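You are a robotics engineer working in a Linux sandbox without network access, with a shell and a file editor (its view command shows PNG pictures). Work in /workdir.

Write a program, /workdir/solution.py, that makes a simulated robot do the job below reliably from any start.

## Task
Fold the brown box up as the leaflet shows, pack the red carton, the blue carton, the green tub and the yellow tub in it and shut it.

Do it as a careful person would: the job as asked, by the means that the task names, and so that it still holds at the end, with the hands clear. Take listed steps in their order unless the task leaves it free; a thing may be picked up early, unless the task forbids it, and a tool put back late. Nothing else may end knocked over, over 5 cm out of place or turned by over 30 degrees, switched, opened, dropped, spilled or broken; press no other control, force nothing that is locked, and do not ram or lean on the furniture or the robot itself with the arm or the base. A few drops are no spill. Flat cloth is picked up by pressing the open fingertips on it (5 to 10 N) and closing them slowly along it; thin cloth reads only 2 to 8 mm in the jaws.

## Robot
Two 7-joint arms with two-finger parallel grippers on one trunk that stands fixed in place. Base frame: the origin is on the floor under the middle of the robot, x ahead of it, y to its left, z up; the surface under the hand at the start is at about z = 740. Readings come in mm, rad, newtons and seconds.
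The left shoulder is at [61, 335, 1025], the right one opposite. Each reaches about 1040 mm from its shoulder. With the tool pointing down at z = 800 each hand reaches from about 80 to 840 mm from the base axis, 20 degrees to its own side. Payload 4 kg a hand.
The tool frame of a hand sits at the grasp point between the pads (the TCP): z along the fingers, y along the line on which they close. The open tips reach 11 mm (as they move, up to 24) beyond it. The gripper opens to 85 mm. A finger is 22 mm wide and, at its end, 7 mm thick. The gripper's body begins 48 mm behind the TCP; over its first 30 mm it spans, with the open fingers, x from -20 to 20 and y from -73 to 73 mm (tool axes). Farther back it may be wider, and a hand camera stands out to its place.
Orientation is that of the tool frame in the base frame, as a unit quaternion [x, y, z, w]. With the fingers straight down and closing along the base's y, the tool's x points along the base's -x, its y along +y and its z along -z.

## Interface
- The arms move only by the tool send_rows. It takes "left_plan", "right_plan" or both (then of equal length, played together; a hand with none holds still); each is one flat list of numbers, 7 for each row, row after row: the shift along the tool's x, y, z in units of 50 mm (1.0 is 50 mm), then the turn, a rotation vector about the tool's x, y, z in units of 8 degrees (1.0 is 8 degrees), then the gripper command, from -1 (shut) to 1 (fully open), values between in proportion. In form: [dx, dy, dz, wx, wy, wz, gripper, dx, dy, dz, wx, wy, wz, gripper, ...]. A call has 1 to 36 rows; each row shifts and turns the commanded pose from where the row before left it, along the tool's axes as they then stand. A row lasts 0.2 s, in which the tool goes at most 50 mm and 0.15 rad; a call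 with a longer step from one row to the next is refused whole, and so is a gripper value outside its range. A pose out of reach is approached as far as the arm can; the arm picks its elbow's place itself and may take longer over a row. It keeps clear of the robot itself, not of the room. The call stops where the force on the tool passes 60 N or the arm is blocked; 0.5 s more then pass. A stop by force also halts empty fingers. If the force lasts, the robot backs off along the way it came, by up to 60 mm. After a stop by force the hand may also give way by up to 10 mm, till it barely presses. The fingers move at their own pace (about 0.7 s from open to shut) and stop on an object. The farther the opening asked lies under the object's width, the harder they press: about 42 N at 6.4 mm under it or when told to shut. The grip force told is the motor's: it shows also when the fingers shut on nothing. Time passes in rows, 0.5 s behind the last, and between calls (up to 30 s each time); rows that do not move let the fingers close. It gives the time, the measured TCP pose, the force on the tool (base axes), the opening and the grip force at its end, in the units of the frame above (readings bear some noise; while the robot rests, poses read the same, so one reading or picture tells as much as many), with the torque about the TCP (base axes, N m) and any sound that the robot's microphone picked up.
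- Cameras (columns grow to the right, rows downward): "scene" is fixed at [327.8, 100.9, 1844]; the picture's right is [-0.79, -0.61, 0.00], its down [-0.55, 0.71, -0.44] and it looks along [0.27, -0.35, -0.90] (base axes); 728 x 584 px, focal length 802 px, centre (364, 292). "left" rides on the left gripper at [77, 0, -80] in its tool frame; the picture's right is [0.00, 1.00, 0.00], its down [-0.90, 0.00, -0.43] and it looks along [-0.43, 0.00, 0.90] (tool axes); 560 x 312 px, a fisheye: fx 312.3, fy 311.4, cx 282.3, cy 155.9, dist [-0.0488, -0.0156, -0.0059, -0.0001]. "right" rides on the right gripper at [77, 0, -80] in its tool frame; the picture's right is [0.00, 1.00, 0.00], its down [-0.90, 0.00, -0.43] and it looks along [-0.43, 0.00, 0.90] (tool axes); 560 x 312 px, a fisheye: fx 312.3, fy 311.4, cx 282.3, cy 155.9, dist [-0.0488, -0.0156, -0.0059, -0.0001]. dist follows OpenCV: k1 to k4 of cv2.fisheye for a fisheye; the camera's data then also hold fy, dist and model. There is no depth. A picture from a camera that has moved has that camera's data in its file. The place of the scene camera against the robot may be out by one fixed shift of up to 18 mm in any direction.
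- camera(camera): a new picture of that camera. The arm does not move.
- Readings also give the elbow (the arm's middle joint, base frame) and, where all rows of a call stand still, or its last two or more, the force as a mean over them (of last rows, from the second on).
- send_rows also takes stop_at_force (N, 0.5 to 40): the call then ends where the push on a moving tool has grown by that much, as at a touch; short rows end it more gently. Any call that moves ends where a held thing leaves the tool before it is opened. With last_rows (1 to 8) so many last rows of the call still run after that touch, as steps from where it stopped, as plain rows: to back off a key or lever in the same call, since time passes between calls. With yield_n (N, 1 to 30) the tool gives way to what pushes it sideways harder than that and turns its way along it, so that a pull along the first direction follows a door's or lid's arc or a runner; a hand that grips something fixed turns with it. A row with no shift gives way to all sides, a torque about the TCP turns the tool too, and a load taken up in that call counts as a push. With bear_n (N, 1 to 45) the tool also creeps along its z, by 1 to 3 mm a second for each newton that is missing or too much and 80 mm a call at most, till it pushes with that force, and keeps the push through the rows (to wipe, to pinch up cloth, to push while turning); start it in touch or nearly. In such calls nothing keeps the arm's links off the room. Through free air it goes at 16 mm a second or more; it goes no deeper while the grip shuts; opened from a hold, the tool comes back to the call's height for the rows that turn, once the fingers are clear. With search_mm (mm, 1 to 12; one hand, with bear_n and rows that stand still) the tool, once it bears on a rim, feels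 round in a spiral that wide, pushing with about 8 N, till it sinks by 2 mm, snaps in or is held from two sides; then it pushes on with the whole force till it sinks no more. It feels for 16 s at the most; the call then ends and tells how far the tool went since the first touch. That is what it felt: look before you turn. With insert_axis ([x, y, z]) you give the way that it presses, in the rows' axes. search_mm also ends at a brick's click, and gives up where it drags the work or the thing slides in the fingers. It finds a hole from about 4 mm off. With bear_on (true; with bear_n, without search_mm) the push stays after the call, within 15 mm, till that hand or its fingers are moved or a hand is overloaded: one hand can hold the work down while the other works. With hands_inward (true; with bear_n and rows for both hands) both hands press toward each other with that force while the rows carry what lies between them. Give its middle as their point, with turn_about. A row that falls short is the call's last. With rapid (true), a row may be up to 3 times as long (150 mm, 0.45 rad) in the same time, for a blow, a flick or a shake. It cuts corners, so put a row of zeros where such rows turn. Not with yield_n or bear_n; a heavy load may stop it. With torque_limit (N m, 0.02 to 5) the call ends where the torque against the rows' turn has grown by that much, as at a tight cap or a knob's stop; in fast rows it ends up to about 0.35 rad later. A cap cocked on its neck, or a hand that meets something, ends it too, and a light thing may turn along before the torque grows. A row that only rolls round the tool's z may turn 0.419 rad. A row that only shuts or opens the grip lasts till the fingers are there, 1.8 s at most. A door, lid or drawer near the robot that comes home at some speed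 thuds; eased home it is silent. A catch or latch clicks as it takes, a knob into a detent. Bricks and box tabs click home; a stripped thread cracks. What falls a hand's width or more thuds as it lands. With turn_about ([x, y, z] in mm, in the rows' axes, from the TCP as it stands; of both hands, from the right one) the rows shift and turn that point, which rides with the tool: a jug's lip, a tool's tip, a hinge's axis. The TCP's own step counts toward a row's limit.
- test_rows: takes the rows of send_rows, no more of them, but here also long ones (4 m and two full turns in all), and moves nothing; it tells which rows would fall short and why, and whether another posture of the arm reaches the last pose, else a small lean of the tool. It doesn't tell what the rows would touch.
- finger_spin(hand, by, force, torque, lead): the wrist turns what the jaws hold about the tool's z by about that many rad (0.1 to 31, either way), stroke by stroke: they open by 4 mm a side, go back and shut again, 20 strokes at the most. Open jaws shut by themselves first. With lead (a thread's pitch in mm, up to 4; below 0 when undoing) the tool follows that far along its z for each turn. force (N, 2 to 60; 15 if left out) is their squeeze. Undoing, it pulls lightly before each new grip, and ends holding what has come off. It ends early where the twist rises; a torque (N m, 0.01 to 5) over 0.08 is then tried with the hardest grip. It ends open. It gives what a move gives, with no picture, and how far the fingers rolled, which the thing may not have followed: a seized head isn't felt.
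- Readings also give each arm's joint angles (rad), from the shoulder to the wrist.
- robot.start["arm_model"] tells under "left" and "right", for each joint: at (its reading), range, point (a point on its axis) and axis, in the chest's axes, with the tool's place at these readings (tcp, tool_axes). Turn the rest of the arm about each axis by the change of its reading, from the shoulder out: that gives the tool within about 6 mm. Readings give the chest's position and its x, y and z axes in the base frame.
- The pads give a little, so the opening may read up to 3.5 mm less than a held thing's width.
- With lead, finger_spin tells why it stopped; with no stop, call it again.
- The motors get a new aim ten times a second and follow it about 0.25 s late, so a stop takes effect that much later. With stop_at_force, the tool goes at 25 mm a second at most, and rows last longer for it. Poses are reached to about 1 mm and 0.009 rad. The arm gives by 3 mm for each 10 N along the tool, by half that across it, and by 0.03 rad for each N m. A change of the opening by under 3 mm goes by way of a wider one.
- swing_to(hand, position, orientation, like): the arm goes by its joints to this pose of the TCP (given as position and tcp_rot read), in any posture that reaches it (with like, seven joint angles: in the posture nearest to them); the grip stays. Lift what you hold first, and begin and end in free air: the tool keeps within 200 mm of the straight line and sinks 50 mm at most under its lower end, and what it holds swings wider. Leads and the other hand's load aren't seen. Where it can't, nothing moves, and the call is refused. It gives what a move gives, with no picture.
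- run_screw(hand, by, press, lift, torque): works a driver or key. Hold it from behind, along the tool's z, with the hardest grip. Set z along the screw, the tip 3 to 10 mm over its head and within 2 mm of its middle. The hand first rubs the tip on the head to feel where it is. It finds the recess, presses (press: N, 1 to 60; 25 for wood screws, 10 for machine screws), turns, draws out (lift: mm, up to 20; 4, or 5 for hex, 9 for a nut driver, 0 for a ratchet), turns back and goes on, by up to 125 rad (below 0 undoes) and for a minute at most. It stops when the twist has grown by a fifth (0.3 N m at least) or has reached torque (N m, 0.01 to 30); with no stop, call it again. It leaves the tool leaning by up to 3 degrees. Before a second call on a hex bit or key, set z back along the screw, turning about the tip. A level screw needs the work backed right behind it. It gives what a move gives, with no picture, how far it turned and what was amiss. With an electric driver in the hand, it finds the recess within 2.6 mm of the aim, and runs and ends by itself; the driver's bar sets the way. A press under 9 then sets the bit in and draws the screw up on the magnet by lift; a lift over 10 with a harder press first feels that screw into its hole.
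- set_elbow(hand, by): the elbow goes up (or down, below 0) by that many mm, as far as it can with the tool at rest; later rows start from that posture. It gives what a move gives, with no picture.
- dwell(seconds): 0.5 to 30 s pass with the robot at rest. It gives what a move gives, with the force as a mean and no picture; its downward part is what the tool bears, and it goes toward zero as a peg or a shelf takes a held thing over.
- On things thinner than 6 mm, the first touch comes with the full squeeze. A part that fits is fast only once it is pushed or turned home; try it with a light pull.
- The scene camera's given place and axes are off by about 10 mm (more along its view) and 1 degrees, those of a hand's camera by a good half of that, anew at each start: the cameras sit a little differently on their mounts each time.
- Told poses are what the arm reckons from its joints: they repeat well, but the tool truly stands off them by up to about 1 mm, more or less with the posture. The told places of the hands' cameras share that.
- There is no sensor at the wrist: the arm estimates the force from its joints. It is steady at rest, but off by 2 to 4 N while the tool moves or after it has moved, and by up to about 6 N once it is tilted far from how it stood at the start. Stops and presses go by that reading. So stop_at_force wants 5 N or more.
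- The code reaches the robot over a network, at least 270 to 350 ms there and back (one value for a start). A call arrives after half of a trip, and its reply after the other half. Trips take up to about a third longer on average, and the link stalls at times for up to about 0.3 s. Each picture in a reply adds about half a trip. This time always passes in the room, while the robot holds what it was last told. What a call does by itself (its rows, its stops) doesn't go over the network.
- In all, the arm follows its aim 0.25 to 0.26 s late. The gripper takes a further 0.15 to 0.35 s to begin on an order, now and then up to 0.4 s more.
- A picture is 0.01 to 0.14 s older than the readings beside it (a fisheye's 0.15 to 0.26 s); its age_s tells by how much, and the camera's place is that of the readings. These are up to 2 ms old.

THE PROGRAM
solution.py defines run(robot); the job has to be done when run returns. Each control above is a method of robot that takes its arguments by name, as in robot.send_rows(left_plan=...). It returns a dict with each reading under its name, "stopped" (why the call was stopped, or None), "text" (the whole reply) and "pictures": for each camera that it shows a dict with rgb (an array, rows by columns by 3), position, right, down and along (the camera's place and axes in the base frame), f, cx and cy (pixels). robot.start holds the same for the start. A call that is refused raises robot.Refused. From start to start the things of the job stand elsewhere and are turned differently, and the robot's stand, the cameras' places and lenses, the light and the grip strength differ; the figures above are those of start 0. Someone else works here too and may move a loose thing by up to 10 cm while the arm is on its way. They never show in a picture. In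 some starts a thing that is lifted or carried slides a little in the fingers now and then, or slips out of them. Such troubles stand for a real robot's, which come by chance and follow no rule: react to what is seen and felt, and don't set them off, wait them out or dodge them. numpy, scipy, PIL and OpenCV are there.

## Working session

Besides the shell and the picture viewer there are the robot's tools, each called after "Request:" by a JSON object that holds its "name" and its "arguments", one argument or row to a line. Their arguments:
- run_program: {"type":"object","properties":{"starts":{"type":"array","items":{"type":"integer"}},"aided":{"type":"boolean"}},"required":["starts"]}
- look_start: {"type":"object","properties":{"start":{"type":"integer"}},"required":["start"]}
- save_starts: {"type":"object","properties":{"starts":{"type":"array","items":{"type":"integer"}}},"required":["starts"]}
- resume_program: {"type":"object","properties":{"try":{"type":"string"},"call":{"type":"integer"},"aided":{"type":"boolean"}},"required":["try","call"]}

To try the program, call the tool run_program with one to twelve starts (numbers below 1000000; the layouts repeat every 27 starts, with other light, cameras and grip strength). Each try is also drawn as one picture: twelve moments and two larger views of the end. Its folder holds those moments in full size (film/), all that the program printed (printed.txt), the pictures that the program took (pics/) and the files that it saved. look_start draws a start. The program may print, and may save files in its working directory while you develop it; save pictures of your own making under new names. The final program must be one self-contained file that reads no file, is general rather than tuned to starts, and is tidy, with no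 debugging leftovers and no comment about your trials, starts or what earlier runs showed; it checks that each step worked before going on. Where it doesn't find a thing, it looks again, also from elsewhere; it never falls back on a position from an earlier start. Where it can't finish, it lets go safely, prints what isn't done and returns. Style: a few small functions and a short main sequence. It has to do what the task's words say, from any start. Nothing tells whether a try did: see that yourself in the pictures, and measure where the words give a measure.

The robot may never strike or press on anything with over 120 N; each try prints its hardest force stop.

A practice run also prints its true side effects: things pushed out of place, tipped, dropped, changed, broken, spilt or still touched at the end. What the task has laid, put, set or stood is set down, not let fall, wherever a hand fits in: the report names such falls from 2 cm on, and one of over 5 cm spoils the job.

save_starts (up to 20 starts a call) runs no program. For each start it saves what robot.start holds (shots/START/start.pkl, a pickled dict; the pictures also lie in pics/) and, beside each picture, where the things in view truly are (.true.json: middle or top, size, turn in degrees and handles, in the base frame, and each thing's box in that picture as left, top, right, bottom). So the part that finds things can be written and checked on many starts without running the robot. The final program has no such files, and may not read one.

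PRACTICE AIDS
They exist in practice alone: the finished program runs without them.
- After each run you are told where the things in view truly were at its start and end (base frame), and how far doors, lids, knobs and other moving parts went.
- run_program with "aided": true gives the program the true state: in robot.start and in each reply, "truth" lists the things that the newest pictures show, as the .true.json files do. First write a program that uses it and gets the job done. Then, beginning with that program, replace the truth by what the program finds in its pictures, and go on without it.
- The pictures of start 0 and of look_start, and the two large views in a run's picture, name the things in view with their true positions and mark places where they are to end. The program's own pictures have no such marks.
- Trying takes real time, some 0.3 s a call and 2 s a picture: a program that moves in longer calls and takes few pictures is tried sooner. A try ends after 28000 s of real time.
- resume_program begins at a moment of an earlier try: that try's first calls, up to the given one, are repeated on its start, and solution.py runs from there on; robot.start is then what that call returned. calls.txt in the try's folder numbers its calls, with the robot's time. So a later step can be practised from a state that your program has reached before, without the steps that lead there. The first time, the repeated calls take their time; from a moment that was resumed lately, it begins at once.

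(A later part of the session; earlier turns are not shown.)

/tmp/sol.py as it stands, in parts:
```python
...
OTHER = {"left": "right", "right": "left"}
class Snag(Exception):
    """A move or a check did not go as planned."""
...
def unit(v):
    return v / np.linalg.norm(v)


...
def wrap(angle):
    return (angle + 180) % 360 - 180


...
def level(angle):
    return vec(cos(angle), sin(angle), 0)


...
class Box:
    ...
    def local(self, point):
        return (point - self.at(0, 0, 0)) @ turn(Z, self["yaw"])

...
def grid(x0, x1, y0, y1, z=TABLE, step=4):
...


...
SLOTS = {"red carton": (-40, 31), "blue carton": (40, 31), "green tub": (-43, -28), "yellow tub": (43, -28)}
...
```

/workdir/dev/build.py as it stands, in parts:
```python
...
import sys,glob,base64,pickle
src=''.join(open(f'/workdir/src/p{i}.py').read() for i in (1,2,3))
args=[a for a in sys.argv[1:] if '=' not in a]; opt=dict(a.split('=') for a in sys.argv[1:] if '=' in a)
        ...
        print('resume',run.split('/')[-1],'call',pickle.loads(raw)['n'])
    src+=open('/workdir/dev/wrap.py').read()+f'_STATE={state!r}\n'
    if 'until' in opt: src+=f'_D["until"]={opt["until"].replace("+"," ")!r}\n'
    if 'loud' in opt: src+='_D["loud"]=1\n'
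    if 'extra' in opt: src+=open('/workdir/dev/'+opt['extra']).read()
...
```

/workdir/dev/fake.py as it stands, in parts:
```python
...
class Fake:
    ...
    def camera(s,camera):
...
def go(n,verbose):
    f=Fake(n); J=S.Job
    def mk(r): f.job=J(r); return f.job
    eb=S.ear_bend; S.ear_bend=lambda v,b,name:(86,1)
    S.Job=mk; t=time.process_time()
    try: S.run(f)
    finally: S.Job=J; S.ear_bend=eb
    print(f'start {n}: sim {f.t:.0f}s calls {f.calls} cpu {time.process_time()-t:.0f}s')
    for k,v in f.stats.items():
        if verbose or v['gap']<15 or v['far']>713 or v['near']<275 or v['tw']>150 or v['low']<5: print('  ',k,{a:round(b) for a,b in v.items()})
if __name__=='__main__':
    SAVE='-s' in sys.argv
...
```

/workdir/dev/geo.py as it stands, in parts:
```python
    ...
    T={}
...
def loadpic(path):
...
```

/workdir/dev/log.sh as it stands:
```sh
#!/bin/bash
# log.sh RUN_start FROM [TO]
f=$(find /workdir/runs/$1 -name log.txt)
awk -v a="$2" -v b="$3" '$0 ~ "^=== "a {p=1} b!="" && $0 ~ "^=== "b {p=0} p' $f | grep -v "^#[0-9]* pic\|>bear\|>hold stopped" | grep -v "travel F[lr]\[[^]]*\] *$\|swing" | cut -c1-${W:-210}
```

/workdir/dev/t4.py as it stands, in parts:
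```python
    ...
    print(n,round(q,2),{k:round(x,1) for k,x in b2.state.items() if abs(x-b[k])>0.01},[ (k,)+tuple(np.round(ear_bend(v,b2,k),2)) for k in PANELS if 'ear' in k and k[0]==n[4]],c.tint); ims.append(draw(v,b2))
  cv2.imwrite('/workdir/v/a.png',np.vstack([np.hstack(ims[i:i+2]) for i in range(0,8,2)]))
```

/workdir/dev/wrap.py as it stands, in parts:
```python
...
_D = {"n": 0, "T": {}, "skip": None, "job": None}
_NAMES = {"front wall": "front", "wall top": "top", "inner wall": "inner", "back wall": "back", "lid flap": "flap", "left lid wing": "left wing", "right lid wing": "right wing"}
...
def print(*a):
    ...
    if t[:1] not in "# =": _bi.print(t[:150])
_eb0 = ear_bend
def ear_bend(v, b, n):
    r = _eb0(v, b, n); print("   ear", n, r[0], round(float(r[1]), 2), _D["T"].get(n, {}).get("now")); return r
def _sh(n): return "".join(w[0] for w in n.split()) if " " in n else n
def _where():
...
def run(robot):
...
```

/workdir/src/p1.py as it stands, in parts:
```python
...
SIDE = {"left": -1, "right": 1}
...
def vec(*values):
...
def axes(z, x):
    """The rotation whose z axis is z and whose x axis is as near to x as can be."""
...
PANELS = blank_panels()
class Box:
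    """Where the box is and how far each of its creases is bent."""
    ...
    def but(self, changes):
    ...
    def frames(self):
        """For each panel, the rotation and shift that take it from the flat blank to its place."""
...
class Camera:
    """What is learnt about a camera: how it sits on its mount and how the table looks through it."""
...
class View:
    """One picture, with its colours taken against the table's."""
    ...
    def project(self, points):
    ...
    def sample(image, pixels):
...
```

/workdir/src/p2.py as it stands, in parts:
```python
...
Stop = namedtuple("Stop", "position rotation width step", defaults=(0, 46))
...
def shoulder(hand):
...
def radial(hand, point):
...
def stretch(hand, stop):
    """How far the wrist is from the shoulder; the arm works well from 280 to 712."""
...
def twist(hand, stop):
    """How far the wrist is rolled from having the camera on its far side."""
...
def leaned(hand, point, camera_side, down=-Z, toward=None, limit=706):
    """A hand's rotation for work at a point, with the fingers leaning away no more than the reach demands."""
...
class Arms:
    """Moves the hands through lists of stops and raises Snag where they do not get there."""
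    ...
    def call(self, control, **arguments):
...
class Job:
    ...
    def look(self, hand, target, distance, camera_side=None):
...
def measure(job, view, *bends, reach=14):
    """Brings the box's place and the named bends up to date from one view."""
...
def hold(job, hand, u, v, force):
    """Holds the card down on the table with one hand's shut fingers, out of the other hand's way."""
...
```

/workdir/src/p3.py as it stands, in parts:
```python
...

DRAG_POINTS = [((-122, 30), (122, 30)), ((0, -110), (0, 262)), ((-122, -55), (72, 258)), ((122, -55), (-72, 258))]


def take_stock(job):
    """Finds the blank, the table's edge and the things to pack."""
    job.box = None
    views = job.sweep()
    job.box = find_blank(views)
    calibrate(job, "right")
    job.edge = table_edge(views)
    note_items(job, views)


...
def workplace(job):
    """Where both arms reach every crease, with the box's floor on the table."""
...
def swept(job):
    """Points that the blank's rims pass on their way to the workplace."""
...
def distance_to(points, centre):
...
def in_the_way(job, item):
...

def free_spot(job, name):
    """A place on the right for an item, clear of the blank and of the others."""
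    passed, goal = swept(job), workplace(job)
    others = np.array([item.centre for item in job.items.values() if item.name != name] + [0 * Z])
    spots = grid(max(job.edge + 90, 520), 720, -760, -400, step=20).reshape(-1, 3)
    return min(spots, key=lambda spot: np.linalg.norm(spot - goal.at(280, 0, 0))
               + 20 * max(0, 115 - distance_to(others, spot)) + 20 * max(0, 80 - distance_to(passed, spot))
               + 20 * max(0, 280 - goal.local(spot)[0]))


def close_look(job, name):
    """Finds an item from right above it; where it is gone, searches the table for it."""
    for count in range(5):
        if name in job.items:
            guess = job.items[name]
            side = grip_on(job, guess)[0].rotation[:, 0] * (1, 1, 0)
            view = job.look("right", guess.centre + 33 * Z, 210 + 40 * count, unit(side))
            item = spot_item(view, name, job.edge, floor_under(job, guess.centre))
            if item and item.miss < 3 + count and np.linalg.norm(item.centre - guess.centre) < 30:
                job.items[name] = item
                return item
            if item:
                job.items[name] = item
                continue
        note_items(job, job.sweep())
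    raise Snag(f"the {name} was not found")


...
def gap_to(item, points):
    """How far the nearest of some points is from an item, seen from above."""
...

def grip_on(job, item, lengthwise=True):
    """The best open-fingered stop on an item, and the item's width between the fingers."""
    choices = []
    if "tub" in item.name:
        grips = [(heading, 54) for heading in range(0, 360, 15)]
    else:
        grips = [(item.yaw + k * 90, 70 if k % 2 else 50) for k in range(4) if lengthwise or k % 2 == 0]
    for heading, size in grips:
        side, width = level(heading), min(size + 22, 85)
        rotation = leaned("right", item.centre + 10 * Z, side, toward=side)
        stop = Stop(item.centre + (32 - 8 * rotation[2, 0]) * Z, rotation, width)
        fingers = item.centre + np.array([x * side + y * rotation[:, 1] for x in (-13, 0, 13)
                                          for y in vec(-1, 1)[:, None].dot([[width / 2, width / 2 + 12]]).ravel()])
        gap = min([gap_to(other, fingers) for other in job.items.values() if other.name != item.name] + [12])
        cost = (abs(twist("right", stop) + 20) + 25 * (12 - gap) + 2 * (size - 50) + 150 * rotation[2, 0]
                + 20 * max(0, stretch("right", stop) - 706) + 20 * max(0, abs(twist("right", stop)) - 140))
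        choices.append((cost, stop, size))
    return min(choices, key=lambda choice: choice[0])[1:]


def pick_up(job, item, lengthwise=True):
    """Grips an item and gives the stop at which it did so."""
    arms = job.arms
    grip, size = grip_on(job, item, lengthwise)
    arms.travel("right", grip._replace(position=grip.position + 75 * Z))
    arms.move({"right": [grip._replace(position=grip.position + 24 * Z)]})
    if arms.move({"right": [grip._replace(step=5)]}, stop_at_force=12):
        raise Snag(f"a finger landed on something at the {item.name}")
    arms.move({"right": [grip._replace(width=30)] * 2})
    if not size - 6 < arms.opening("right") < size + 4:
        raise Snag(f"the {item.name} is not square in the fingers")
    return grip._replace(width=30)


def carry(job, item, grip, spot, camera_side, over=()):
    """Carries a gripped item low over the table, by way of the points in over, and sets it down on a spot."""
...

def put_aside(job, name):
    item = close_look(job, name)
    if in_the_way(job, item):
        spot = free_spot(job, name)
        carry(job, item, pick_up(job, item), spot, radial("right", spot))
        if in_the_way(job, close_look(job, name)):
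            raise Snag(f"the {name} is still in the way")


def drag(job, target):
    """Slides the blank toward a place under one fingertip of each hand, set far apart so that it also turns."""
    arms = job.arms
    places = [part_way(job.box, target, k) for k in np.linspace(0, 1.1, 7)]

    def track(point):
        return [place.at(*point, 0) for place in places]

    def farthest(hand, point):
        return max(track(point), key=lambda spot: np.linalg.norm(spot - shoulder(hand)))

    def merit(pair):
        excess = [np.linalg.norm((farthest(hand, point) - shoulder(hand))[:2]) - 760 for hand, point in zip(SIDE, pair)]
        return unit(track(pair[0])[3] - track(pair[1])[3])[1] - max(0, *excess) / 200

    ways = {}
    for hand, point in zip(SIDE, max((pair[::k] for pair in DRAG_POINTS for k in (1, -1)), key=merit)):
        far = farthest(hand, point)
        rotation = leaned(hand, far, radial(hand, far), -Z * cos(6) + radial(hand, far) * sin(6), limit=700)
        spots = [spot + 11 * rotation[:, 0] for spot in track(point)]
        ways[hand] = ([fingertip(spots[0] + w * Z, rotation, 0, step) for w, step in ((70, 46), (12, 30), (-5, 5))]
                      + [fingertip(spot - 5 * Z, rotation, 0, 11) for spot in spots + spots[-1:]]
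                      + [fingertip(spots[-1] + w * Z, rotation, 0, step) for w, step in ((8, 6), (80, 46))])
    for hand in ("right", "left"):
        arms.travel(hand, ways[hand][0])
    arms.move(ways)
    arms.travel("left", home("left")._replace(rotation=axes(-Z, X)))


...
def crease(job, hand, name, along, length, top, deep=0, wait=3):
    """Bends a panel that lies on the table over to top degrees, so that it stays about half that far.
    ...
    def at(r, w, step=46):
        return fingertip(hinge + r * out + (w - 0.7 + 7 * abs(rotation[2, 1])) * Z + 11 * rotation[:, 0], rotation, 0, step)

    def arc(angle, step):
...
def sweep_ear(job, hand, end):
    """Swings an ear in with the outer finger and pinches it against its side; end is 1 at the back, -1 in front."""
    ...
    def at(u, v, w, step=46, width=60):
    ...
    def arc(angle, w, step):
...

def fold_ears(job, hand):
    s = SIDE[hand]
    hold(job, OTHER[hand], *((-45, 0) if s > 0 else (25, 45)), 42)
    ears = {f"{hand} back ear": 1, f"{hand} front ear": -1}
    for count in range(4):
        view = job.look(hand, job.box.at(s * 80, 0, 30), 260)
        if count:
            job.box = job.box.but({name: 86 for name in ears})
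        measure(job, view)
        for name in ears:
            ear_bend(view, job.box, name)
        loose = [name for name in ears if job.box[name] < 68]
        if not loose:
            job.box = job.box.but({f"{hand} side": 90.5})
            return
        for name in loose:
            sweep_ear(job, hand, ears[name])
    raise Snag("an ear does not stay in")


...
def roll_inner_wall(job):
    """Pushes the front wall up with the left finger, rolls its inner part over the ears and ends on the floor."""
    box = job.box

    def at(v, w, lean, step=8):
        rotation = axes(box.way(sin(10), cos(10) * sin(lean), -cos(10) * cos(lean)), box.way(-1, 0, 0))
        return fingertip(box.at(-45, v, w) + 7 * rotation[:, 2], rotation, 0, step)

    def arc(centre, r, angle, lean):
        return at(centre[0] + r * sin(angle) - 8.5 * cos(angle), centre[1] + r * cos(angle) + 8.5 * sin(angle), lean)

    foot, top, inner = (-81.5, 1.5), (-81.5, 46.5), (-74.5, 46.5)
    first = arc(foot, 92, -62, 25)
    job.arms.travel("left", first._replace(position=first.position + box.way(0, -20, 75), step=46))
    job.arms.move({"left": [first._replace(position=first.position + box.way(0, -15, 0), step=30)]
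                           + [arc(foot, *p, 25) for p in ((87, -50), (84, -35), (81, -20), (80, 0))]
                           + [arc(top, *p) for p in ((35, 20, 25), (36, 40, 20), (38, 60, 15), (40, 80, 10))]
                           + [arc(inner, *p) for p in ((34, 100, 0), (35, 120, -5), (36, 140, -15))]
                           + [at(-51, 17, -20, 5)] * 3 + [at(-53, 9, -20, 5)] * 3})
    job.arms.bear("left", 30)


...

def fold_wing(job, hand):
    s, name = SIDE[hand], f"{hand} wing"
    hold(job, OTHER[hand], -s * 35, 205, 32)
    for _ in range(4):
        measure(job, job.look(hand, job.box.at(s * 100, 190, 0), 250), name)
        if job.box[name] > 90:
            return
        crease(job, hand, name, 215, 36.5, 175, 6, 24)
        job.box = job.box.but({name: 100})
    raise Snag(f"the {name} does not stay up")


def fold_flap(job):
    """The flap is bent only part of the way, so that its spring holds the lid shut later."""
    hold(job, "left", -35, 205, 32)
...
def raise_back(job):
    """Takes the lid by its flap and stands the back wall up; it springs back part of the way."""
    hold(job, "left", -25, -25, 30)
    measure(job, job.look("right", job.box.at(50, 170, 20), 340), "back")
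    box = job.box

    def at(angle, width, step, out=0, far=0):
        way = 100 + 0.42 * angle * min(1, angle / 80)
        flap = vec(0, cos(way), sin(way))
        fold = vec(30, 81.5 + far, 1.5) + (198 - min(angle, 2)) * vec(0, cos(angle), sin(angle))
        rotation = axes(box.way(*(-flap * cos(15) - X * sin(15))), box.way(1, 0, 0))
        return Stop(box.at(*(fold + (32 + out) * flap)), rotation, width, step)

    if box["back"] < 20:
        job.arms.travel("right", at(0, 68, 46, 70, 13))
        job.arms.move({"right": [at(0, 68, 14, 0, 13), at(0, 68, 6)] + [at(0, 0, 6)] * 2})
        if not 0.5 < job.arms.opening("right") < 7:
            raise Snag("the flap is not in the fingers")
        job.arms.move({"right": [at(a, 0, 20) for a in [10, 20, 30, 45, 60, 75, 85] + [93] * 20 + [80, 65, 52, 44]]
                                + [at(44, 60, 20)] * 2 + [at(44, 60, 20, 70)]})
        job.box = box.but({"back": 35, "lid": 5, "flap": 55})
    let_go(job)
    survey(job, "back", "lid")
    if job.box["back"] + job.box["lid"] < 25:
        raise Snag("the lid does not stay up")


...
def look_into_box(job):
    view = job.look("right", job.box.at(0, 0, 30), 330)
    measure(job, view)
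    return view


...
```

```bash
cd /workdir; dev/log.sh 055_start1 place_blank | grep fit | awk '{print $4}' | tr '\n' ' '; echo; dev/log.sh 055_start21 place_blank | grep fit | awk '{print $4}' | tr '\n' ' '; echo; dev/log.sh 055_start20 place_blank calibrate | grep fit | awk '{print $4}' | tr '\n' ' '; echo;  dev/log.sh 055_start20 "fold_ears right" | grep -v "sweep_ear F[lr]\[[^]]*\] *$"
```

```text
640.9,-178.1,121.4 657.9,-164.5,139.8 657.8,-124.7,153.5 592.2,-129.5,176.8 532.3,-119.9,206.0 483.8,-156.1,240.5 482.6,-145.0,257.9 482.6,-145.0,258.0 482.1,-144.6,258.1 482.3,-144.7,258.2 482.3,-144.7,258.2 482.1,-144.8,258.2 481.9,-145.1,258.2 481.8,-145.0,258.2 482.1,-144.8,258.3 481.7,-144.8,258.4 481.9,-144.9,258.4 482.1,-144.9,258.4 481.4,-145.2,258.6 481.3,-145.1,258.6 481.3,-145.2,258.7 481.3,-145.0,258.7 481.2,-145.4,258.7 481.4,-145.1,258.8 481.3,-145.5,258.8 
614.5,-316.0,102.5 697.9,-230.2,113.2 709.5,-218.8,118.5 715.1,-207.0,122.6 716.5,-194.5,125.7 707.4,-180.8,131.1 700.3,-161.1,137.4 686.8,-139.8,145.2 668.2,-117.2,155.1 588.2,-127.7,179.1 536.5,-136.6,209.9 486.3,-158.5,242.6 485.0,-145.5,258.2 485.2,-145.5,258.2 485.0,-145.4,258.3 484.9,-145.3,258.3 484.7,-145.3,258.3 484.8,-145.4,258.4 483.8,-145.2,258.8 484.0,-145.1,258.9 483.8,-145.4,258.9 483.6,-145.4,259.0 483.9,-145.6,259.0 483.8,-145.4,259.0 483.7,-145.6,259.0 
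595.5,-338.5,21.3 530.8,-328.0,-7.7 512.4,-250.8,-39.2 477.5,-231.0,-64.9 456.9,-161.9,-84.0 456.8,-152.0,-87.9 
=== fold_ears right from call 123 t=319.8 cpu=4
   fit 0.96 box 457.4,-152.3,-88.4 err 0.4,0.7,-0.4 ls=93/94 lfe=-44/-44 lbe=-42/-44 rs=92/94 rfe=-43/-44 rbe=-41/-44
   ear right back ear -42.0 0.06 -43.8
   ear right front ear -44.0 0.05 -43.8
   fit 0.94 box 457.5,-152.9,-88.3 err -0.5,1.1,-0.3 ls=93/94 lfe=-44/-44 lbe=-42/-44 rs=92/88 rfe=86/83 rbe=86/85
   ear right back ear 80.0 0.01 84.6
   ear right front ear 122.0 0.0 82.8
=== fold_ears left from call 135 t=351.4 cpu=4
#136 t=354.1 fold_ears>hold>let_go>lift_off el[ -4   4 -27] 
   fit 1.00 box 456.6,-153.6,-87.6 err -1.4,0.4,0.4 ls=93/94 lfe=-44 lbe=-42/-44 rs=90/88 rfe=86/83 rbe=86/85
   ear left back ear -42.0 0.21 -43.7
   ear left front ear -44.0 0.3 None
   fit 0.98 box 462.2,-155.7,-90.3 err -0.8,0.3,0.7 ls=93/89 lfe=86/79 lbe=86/88 rs=90/88 rfe=86/83 rbe=86/84
   ear left back ear 86.0 0.05 87.8
   ear left front ear 0.0 -0.0 78.8
=== raise_front from call 154 t=399.4 cpu=5
   fit 0.98 box 461.3,-155.2,-90.3 err -1.7,0.8,0.7 ls=90/89 lfe=86/79 lbe=86/88 rs=90/88 rfe=86/83 rbe=86/84
#158 t=411.8 raise_front Fl[-5 11  2] Fr[-1 -5 42] 
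#159 t=416.8 raise_front Fr[ 0 -4 42] 
   fit 0.99 box 460.4,-156.7,-89.0 err -1.6,1.3,1.0 front=46/44 ls=90/84 lfe=86/81 lbe=86/88 rs=90/87 rfe=86/83 rbe=86/84
=== lock_front from call 161 t=418.4 cpu=5
   fit 0.98 box 460.1,-156.9,-89.0 err -1.9,1.1,1.0 front=46/44 ls=90/84 lfe=86/81 lbe=86/88 rs=90/87 rfe=86/83 rbe=86/84
#165 t=424.5 lock_front>roll_inner_wall Fr[ 0 -5 42] left hand out of reach, approached as far as the arm can: row 3 (row 3: the arm would meet the robot's body; short by 23.0 mm and 0.0 rad)
lock_front : a pose was out of reach
#166 t=427.1 stand_back>stand_back Fr[ 0 -5 42] 
#168 t=433.9 stand_back>stand_back Fr[ 0 -4 41] 
#169 t=436.9 stand_back>stand_back er[ -5   2 -23] 
   fit 0.91 box 456.0,-155.5,-89.7 err 0.0,0.5,0.3 front=46 ls=90/84 lfe=86 lbe=86/88 rs=90/87 rfe=86/83 rbe=86/84
   fit 0.96 box 456.0,-154.9,-89.2 err 0.0,1.1,0.8 front=44/43 ls=90/84 lfe=86/81 lbe=86/88 rs=90/87 rfe=86/83 rbe=86/84
#182 t=461.1 lock_front>roll_inner_wall Fr[-2  2 42] left hand out of reach, approached as far as the arm can: row 2 (row 2: the arm would meet the robot's body; short by 8.0 mm and 0.0 rad)
lock_front : a pose was out of reach
Not finished: lock_front  failed 2 times; the steps after it are not done.
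#183 t=463.7 stand_back>stand_back Fr[-2  2 42] 
#185 t=470.7 stand_back>stand_back Fr[-3  2 42] 
#186 t=473.8 stand_back>stand_back er[ -2  -2 -20] 
end t= 478.6 calls 188
```

```bash
cd /workdir; cat > dev/sheet.py <<'E'
"""sheet.py RUN_start call[:RUN] ... ; call = number of a camera call, or f<k> film frame"""
import sys,cv2,glob,numpy as np
def picfile(run,call):
    calls=[l.split() for l in open(f'{run}/calls.txt')]; cams=[int(c[0]) for c in calls if c[-1]=='camera']
    fs=[f for f in sorted(glob.glob(run+'/pics/*.png')) if not f.split('/')[-1].startswith('000')]
    cams=cams[len(cams)-len(fs):]; call=min(cams,key=lambda c:abs(c-call)); return fs[cams.index(call)],call
if __name__=='__main__':
  ims=[]; run=None
  for a in sys.argv[1:]:
    if '_' in a: run=f'/workdir/runs/{a}'; continue
    if a[0]=='f': f=sorted(glob.glob(run+'/film/*'))[int(a[1:])]; lab=f.split('/')[-1]
    else: f,c=picfile(run,int(a)); lab=f'{run.split("/")[-1]} #{c}'
    im=cv2.imread(f); g=min(2.5,110/max(im.mean(),1)); im=np.clip(im*max(g,1),0,255).astype(np.uint8)
    if im.shape[0]>400: im=cv2.resize(im,(560,449),interpolation=cv2.INTER_AREA)
    cv2.putText(im,lab,(5,18),0,0.6,(0,255,255),1); ims.append(im)
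  n=3 if len(ims)>4 else 2
  rows=[]
  for i in range(0,len(ims),n):
    r=ims[i:i+n]; H=max(x.shape[0] for x in r)
    r=[np.pad(x,((0,H-x.shape[0]),(0,0),(0,0))) for x in r]; r+=[np.zeros_like(r[0])]*(n-len(r)); rows.append(np.hstack(r))
  cv2.imwrite('/workdir/v/a.png',np.vstack(rows))
E
python3 dev/sheet.py 055_start0 96 106 126 148 177 211 220 222 233 055_start20 135 154 055_start1 150; ls runs/055_start0/film
```

```text
00_0s.png
01_24s.png
02_52s.png
03_86s.png
04_114s.png
05_146s.png
06_190s.png
07_244s.png
08_305s.png
09_436s.png
10_545s.png
11_666s.png
```

View /workdir/v/a.png

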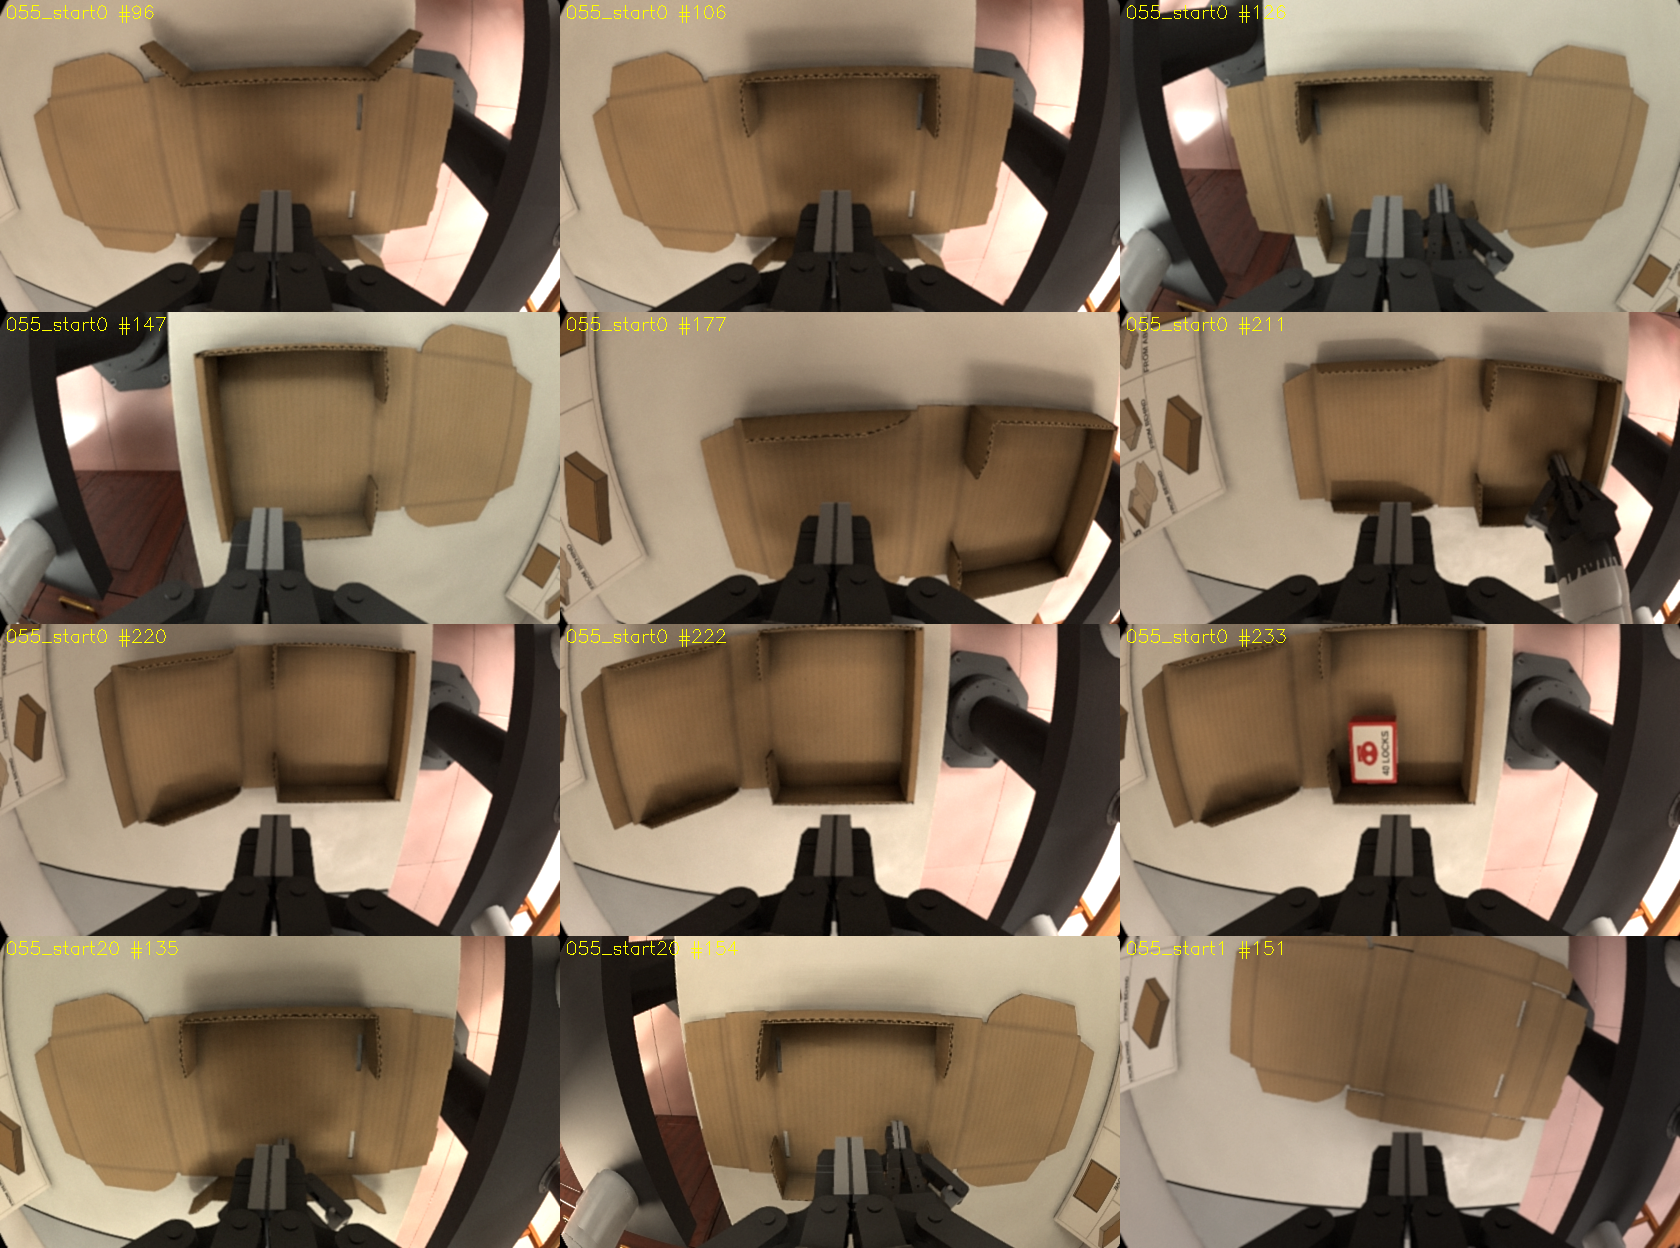

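```bash
cd /workdir; cat > dev/rp.py <<'E'
"""helpers to replay pictures of a run with the logged state"""
import sys,re,pickle,glob; sys.path.insert(0,'/workdir/src')
from p1 import *
from geo import loadpic
from sheet import picfile
from t4 import draw
np.set_printoptions(precision=2,suppress=True,linewidth=200)
SH={(''.join(w[0] for w in n.split()) if ' ' in n else n):n for n in PANELS}
def load(run,call):
    d=f'/workdir/runs/{run}'; f,call=picfile(d,call); c=loadpic(f); p={k:(np.array(v) if isinstance(v,list) else v) for k,v in c.items()}
    st=max((pickle.load(open(x,'rb')) for x in glob.glob(d+'/state_*.pkl')),key=lambda s:s['n']); cam=Camera(); vars(cam).update(st['cameras'][f[:-4].split('_')[-1]])
    L=open(d+'/log.txt').read().split('\n'); i=[k for k,l in enumerate(L) if l.startswith(f'#{call} pic')][0]; l=[x for x in L[i:] if x.startswith('   fit')][0]
    x,y,yaw=map(float,l.split()[3].split(',')); est={SH[a]:float(b) for a,b,t in re.findall(r'(\w+)=(-?\d+)(?:/(-?\d+))?',l)}; tr={SH[a]:float(t) for a,b,t in re.findall(r'(\w+)=(-?\d+)(?:/(-?\d+))?',l) if t}
    return View(cam,p),Box(x,y,yaw,**est),tr
def calls(run,pat): return [int(l.split()[0][1:]) for l in open(f'/workdir/runs/{run}/log.txt') if ' pic ' in l and pat in l]
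E
cat > dev/t5.py <<'E'
from rp import *
def flutes(view,box,name,a,b,angles):
    line=np.linspace(a,b,int(np.linalg.norm(np.subtract(a,b))))
    scores=[]
    for angle in angles:
        rotation,shift=box.but({name:angle}).frames()[name]
        px=view.project((line+Z*vec(-1.5,0,1.5)[:,None,None])@rotation.T+shift)
        light=view.sample(view.light,px); ripple=np.abs(light-cv2.blur(light,(9,1)))*view.sample(view.free,px)
        scores.append(np.median(ripple,1).max())
    return np.array(scores)
for run in ('055_start0','055_start7','055_start20'):
    for c in calls(run,'fold_ears'):
        v,b,tr=load(run,c); hand='right' if v.axes[1,1]>0 else 'left'; s=SIDE[hand]
        for e,nm in((1,'back'),(-1,'front')):
            n=f'{hand} {nm} ear'; A=np.arange(-60,121,3); sc=flutes(v,b,n,(s*140,e*86,1.5),(s*140,e*112,1.5),A)
            far=np.abs(A-tr.get(n,-44))>20
            print(run,c,n,tr.get(n),A[sc.argmax()],round(float(sc.max()),3),'other',round(float(sc[far].max()),3))
    for c in calls(run,'fold_wing'):
        v,b,tr=load(run,c); hand='right' if v.axes[1,1]>0 else 'left'; s=SIDE[hand]
        n=f'{hand} wing'; A=np.arange(0,150,3); sc=flutes(v,b,n,(s*129,180,1.5),(s*129,255,1.5),A); far=np.abs(A-tr.get(n,0))>20
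        print(run,c,n,tr.get(n),A[sc.argmax()],round(float(sc.max()),3),'other',round(float(sc[far].max()),3))
E
cd dev; python3 t5.py
```

```text
055_start0 96 right back ear -44.0 -45 0.167 other 0.038
055_start0 96 right front ear -44.0 -45 0.228 other 0.032
055_start0 106 right back ear 87.0 84 0.168 other 0.026
055_start0 106 right front ear 85.0 84 0.153 other 0.052
055_start0 116 left back ear -44.0 -48 0.122 other 0.033
055_start0 116 left front ear None -45 0.084 other 0.029
055_start0 126 left back ear 86.0 84 0.107 other 0.039
055_start0 126 left front ear 85.0 78 0.084 other 0.075
055_start0 156 right wing 0.0 144 0.016 other 0.016
055_start0 163 right wing 0.0 6 0.018 other 0.017
055_start0 170 right wing 0.0 6 0.018 other 0.016
055_start0 177 right wing 101.0 99 0.202 other 0.024
055_start0 195 left wing 0.0 114 0.015 other 0.015
055_start0 202 left wing 101.0 102 0.089 other 0.016
055_start7 90 right back ear -44.0 -45 0.19 other 0.047
055_start7 90 right front ear -44.0 -45 0.176 other 0.036
055_start7 100 right back ear 84.0 81 0.144 other 0.04
055_start7 100 right front ear 86.0 84 0.151 other 0.075
055_start7 109 left back ear -44.0 -45 0.162 other 0.061
055_start7 109 left front ear None -45 0.119 other 0.033
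055_start7 119 left back ear 86.0 81 0.16 other 0.048
055_start7 119 left front ear 85.0 81 0.162 other 0.095
055_start20 125 right back ear -44.0 -42 0.181 other 0.056
055_start20 125 right front ear -44.0 -45 0.254 other 0.029
055_start20 135 right back ear 85.0 81 0.161 other 0.031
055_start20 135 right front ear 83.0 81 0.207 other 0.057
055_start20 144 left back ear -44.0 -45 0.188 other 0.041
055_start20 144 left front ear None -42 0.158 other 0.03
055_start20 154 left back ear 88.0 87 0.206 other 0.032
055_start20 154 left front ear 79.0 78 0.196 other 0.056
```

```bash
cd /workdir; cat > dev/ed.py <<'E'
def sub(f,a,b,n=1):
    s=open(f).read(); assert s.count(a)>=1,('missing',a[:60]); assert n==0 or s.count(a)==n,('count',s.count(a),a[:60]); open(f,'w').write(s.replace(a,b))
def fn(f,name,text):
    """replaces a top-level def (up to the next top-level statement)"""
    import re
    s=open(f).read(); a=s.index(f'\ndef {name}(')+1; m=re.search(r'\n\n\n(?=\S)',s[a:]); b=a+m.start()+1 if m else len(s)
    open(f,'w').write(s[:a]+text.strip('\n')+'\n'+s[b:] if text else s[:a]+s[b+2:])
P1,P2,P3=[f'/workdir/src/p{i}.py' for i in (1,2,3)]
E
cd dev; python3 - <<'E'
from ed import *
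fn(P1,'ear_bend','''
def flute_bend(view, box, name, low, high):
    """The bend of a panel that stands before other card, told by the flutes in its cut edge; 0 if none show."""
    rim = PANELS[name].rim
    edge = rim[np.abs(rim[:, 0]) == np.abs(rim[:, 0]).max()]
    line = np.array([(edge[0, 0], v, 1.5) for v in np.arange(edge[:, 1].min() + 6, edge[:, 1].max() - 2)])
    scores = {0: 0.045}
    for angle in range(low, high + 1, 3):
        rotation, shift = box.but({name: angle}).frames()[name]
        pixels = view.project((line + Z * vec(-1.5, 0, 1.5)[:, None, None]) @ rotation.T + shift)
        light = view.sample(view.light, pixels)
        ripple = np.abs(light - cv2.blur(light, (9, 1))) * view.sample(view.free, pixels)
        scores[angle] = max(np.median(ripple, 1).max(), scores.get(angle, 0))
    return max(scores, key=scores.get)
''')
sub(P3,'''DRAG_POINTS = [((-122, 30), (122, 30)), ((0, -110), (0, 262)), ((-122, -55), (72, 258)), ((122, -55), (-72, 258))]''',
'''DRAG_POINTS = [((-120, 101), (120, 101)), ((-120, -103), (120, 101)), ((-120, 101), (120, -103)),
               ((-120, -103), (-111, 235)), ((120, -103), (111, 235))]''')
sub(P3,'''    """Slides the blank toward a place under one fingertip of each hand, set far apart so that it also turns."""''',
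'''    """Slides the blank toward a place under one fingertip of each hand; on small panels far apart they also turn it."""''')
sub(P3,'''        excess = [np.linalg.norm((farthest(hand, point) - shoulder(hand))[:2]) - 760 for hand, point in zip(SIDE, pair)]
        return unit(track(pair[0])[3] - track(pair[1])[3])[1] - max(0, *excess) / 200
''','''        excess = [np.linalg.norm((farthest(hand, point) - shoulder(hand))[:2]) - 780 for hand, point in zip(SIDE, pair)]
        overhang = [job.edge + 15 - spot[0] for point in pair for spot in track(point)]
        return unit(track(pair[0])[3] - track(pair[1])[3])[1] - max(0, *excess) / 200 - max(0, *overhang) / 20
''')
sub(P3,'(12, 30), (-5, 5))]','(12, 30), (-6, 5))]'); sub(P3,'spot - 5 * Z, rotation, 0, 11','spot - 6 * Z, rotation, 0, 11')
sub(P3,'(w - 0.7 + 7 * abs(rotation[2, 1]))','(w - 1.8 + 5 * abs(rotation[2, 1]))')
fn(P3,'fold_ears','''
def fold_ears(job, hand):
    s = SIDE[hand]
    hold(job, OTHER[hand], *((-45, 0) if s > 0 else (25, 45)), 42)
    ears = {f"{hand} back ear": 1, f"{hand} front ear": -1}
    for _ in range(6):
        view = job.look(hand, job.box.at(s * 80, 0, 30), 260)
        measure(job, view)
        job.box = job.box.but({name: flute_bend(view, job.box, name, -60, 102) for name in ears})
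        loose = [name for name in ears if job.box[name] < 72]
        if not loose:
            return
        sweep_ear(job, hand, ears[loose[0]])
        job.box = job.box.but({loose[0]: 85, f"{hand} side": 90})
    raise Snag("an ear does not stay in")
''')
sub(P3,'first = arc(foot, 92, -62, 25)','first = arc(foot, 92, -62, 14)')
sub(P3,'[arc(foot, *p, 25) for p in ((87, -50), (84, -35), (81, -20), (80, 0))]','[arc(foot, *p) for p in ((87, -50, 14), (84, -35, 17), (81, -20, 21), (80, 0, 25))]')
fn(P3,'fold_wing','''
def fold_wing(job, hand):
    s, name = SIDE[hand], f"{hand} wing"
    hold(job, OTHER[hand], -s * 35, 205, 32)
    for _ in range(4):
        view = job.look(hand, job.box.at(s * 100, 190, 0), 250)
        measure(job, view)
        job.box = job.box.but({name: flute_bend(view, job.box, name, 15, 135)})
        if job.box[name] > 90:
            return
        crease(job, hand, name, 215, 36.5, 175, 6, 24)
        job.box = job.box.but({name: 100})
    raise Snag(f"the {name} does not stay up")
''')
sub(P3,'''[at(0, 68, 14, 0, 13), at(0, 68, 6)] + [at(0, 0, 6)] * 2})''','''[at(0, 68, 14, 0, 13)] + [at(0, width, 6) for width in [68, 40, 40] + [14] * 6 + [0, 0]]})''')
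fn(P3,'free_spot','''
def free_spot(job, name):
    """A place on the right for an item, in easy reach and clear of the blank and of the others."""
    passed, goal = swept(job), workplace(job)
    others = np.array([item.centre for item in job.items.values() if item.name != name] + [0 * Z])

    def cost(spot):
        lacks = (115 - distance_to(others, spot), 80 - distance_to(passed, spot), 280 - goal.local(spot)[0],
                 np.linalg.norm((spot - shoulder("right"))[:2]) - 670)
        return np.linalg.norm(spot - goal.at(280, 0, 0)) + 20 * np.maximum(lacks, 0).sum()

    return min(grid(max(job.edge + 90, 460), 720, -760, -400, step=20).reshape(-1, 3), key=cost)
''')
fn(P3,'grip_on','''
def grip_on(job, item, lengthwise=True):
    """The best open-fingered stop on an item, the item's width between the fingers and how much room or reach lacks."""
    choices = []
    if "tub" in item.name:
        grips = [(heading, 54) for heading in range(0, 360, 15)]
    else:
        grips = [(item.yaw + k * 90, 70 if k % 2 else 50) for k in range(4) if lengthwise or k % 2 == 0]
    for heading, size in grips:
        side, width = level(heading), min(size + 22, 85)
        rotation = leaned("right", item.centre + 10 * Z, side, toward=side)
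        stop = Stop(item.centre + (32 - 8 * rotation[2, 0]) * Z, rotation, width)
        fingers = item.centre + np.array([x * side + k * (width / 2 + y) * rotation[:, 1]
                                          for x in (-13, 0, 13) for y in (0, 12) for k in (-1, 1)])
        gap = min([gap_to(other, fingers) for other in job.items.values() if other.name != item.name] + [12])
        lack = (max(0, 3 - gap) + max(0, abs(twist("right", stop)) - 140)
                + max(0, stretch("right", stop._replace(position=stop.position + 75 * Z)) - 710))
        cost = abs(twist("right", stop) + 20) + 25 * (12 - gap) + 2 * (size - 50) + 150 * rotation[2, 0] + 30 * lack
        choices.append((cost, Grip(stop, size, lack)))
    return min(choices, key=lambda choice: choice[0])[1]
''')
sub(P3,'''def take_stock(job):''','''Grip = namedtuple("Grip", "stop size lack")


def take_stock(job):''')
sub(P3,''')]


Grip =''',''')]
Grip =''')
sub(P3,'grip_on(job, guess)[0].rotation','grip_on(job, guess).stop.rotation')
sub(P3,'grip, size = grip_on(job, item, lengthwise)','grip, size, _ = grip_on(job, item, lengthwise)')
fn(P3,'put_aside','''
def move_aside(job, item):
    spot = free_spot(job, item.name)
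    carry(job, item, pick_up(job, item), spot, radial("right", spot))
    return close_look(job, item.name)


def put_aside(job, name):
    item = close_look(job, name)
    if in_the_way(job, item) and in_the_way(job, move_aside(job, item)):
        raise Snag(f"the {name} is still in the way")
''')
sub(P3,'''    item = close_look(job, name)
    box, (u, v) = job.box, SLOTS[name]
''','''    item = close_look(job, name)
    if grip_on(job, item, False).lack:
        item = move_aside(job, item)
    box, (u, v) = job.box, SLOTS[name]
''')
sub(P3,'job.box.at(0, 0, 30), 330)','job.box.at(10, 0, 30), 360)')
W='/workdir/dev/wrap.py'
sub(W,'''_eb0 = ear_bend
def ear_bend(v, b, n):
    r = _eb0(v, b, n); print("   ear", n, r[0], round(float(r[1]), 2), _D["T"].get(n, {}).get("now")); return r
''','''_eb0 = flute_bend
def flute_bend(v, b, n, *a):
    r = _eb0(v, b, n, *a); print("   flute", n, r, _D["T"].get(n, {}).get("now")); return r
''')
sub(W,'''    return r
Arms.call''','''    if _where().split(">")[-1] in _D.get("watch", ()):
        for cam in _D.get("cams", ("scene",)):
            t = self.robot.camera(camera=cam); _D["n"] += 1
            T = {_NAMES.get(x["name"].replace("brown box ", ""), x["name"].replace("brown box ", "")): x for x in t.get("truth") or []}
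            print(f"   watch#{_D['n']}", *(f"{_sh(n)}={x['now']:.0f}" for n, x in T.items() if "now" in x and "ear" not in n and n not in ("top", "inner")), [T["brown box"][k] for k in ("centre", "yaw", "tilt")] if "brown box" in T else "")
    return r
Arms.call''')
sub('/workdir/dev/build.py',"    if 'loud'","    if 'watch' in opt: src+=f'_D[\"watch\"]={opt[\"watch\"].split(\",\")!r}\\n'\n    if 'cams' in opt: src+=f'_D[\"cams\"]={opt[\"cams\"].split(\",\")!r}\\n'\n    if 'tries' in opt: src+=f'_D[\"tries\"]={opt[\"tries\"]}\\n'\n    if 'loud'")
sub('/workdir/dev/fake.py',"eb=S.ear_bend; S.ear_bend=lambda v,b,name:(86,1)","eb=S.flute_bend; S.flute_bend=lambda v,b,name,*a:b[name]")
sub('/workdir/dev/fake.py',"S.ear_bend=eb","S.flute_bend=eb")
E
timeout 550 python3 fake.py 1 20 21 5 | grep -v "stand_back"
```

```text
shut : the lid sprang open
shut : the lid sprang open
shut : the lid sprang open
shut : the lid sprang open
Not finished: shut  failed 4 times; the steps after it are not done.
start 1: sim 972s calls 381 cpu 8s
   lock_front>roll_inner_wall>travel {'gap': 125, 'far': 553, 'near': 425, 'tw': 152, 'low': 140, 'rows': 5}
   lock_front>roll_inner_wall {'gap': 66, 'far': 595, 'near': 409, 'tw': 152, 'low': 32, 'rows': 39}
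   fold_wing>crease {'gap': 75, 'far': 727, 'near': 608, 'tw': 123, 'low': 41, 'rows': 182}
   raise_back {'gap': 76, 'far': 631, 'near': 259, 'tw': 101, 'low': 44, 'rows': 73}
   shut>lower_lid {'gap': 7, 'far': 601, 'near': 300, 'tw': 116, 'low': 40, 'rows': 149}
   shut>tuck_flap {'gap': 9, 'far': 610, 'near': 221, 'tw': 124, 'low': 40, 'rows': 260}
   shut>tuck_flap>travel {'gap': 195, 'far': 523, 'near': 233, 'tw': 119, 'low': 146, 'rows': 96}
shut : the lid sprang open
shut : the lid sprang open
shut : the lid sprang open
shut : the lid sprang open
Not finished: shut  failed 4 times; the steps after it are not done.
start 20: sim 948s calls 374 cpu 7s
   raise_front>travel {'gap': 117, 'far': 565, 'near': 463, 'tw': 151, 'low': 134, 'rows': 5}
   raise_front {'gap': 131, 'far': 518, 'near': 445, 'tw': 152, 'low': 44, 'rows': 57}
   lock_front>roll_inner_wall>travel {'gap': 121, 'far': 554, 'near': 432, 'tw': 155, 'low': 140, 'rows': 5}
   lock_front>roll_inner_wall {'gap': 66, 'far': 589, 'near': 416, 'tw': 155, 'low': 32, 'rows': 39}
   fold_wing>crease {'gap': 75, 'far': 727, 'near': 615, 'tw': 125, 'low': 42, 'rows': 182}
   raise_back {'gap': 76, 'far': 636, 'near': 261, 'tw': 99, 'low': 44, 'rows': 73}
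   shut>lower_lid {'gap': 7, 'far': 605, 'near': 300, 'tw': 113, 'low': 40, 'rows': 149}
   shut>tuck_flap {'gap': 9, 'far': 602, 'near': 215, 'tw': 120, 'low': 40, 'rows': 260}
   shut>tuck_flap>travel {'gap': 195, 'far': 505, 'near': 225, 'tw': 115, 'low': 146, 'rows': 96}
shut : the lid sprang open
shut : the lid sprang open
shut : the lid sprang open
shut : the lid sprang open
Not finished: shut  failed 4 times; the steps after it are not done.
start 21: sim 953s calls 370 cpu 7s
   place_blank>drag {'gap': 111, 'far': 709, 'near': 268, 'tw': 19, 'low': 39, 'rows': 163}
   fold_wing>crease {'gap': 75, 'far': 730, 'near': 598, 'tw': 121, 'low': 40, 'rows': 182}
   raise_back {'gap': 77, 'far': 622, 'near': 257, 'tw': 103, 'low': 44, 'rows': 73}
   shut>lower_lid {'gap': 7, 'far': 593, 'near': 300, 'tw': 119, 'low': 40, 'rows': 148}
   shut>tuck_flap {'gap': 9, 'far': 629, 'near': 230, 'tw': 129, 'low': 40, 'rows': 260}
   shut>tuck_flap>travel {'gap': 195, 'far': 547, 'near': 243, 'tw': 123, 'low': 146, 'rows': 100}
shut : the lid sprang open
shut : the lid sprang open
shut : the lid sprang open
shut : the lid sprang open
Not finished: shut  failed 4 times; the steps after it are not done.
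start 5: sim 891s calls 351 cpu 7s
   fold_wing>crease {'gap': 75, 'far': 730, 'near': 657, 'tw': 122, 'low': 38, 'rows': 182}
   shut>lower_lid {'gap': 7, 'far': 644, 'near': 321, 'tw': 117, 'low': 40, 'rows': 149}
   shut>tuck_flap {'gap': 9, 'far': 639, 'near': 245, 'tw': 127, 'low': 40, 'rows': 260}
   shut>tuck_flap>travel {'gap': 195, 'far': 554, 'near': 257, 'tw': 121, 'low': 146, 'rows': 100}
```

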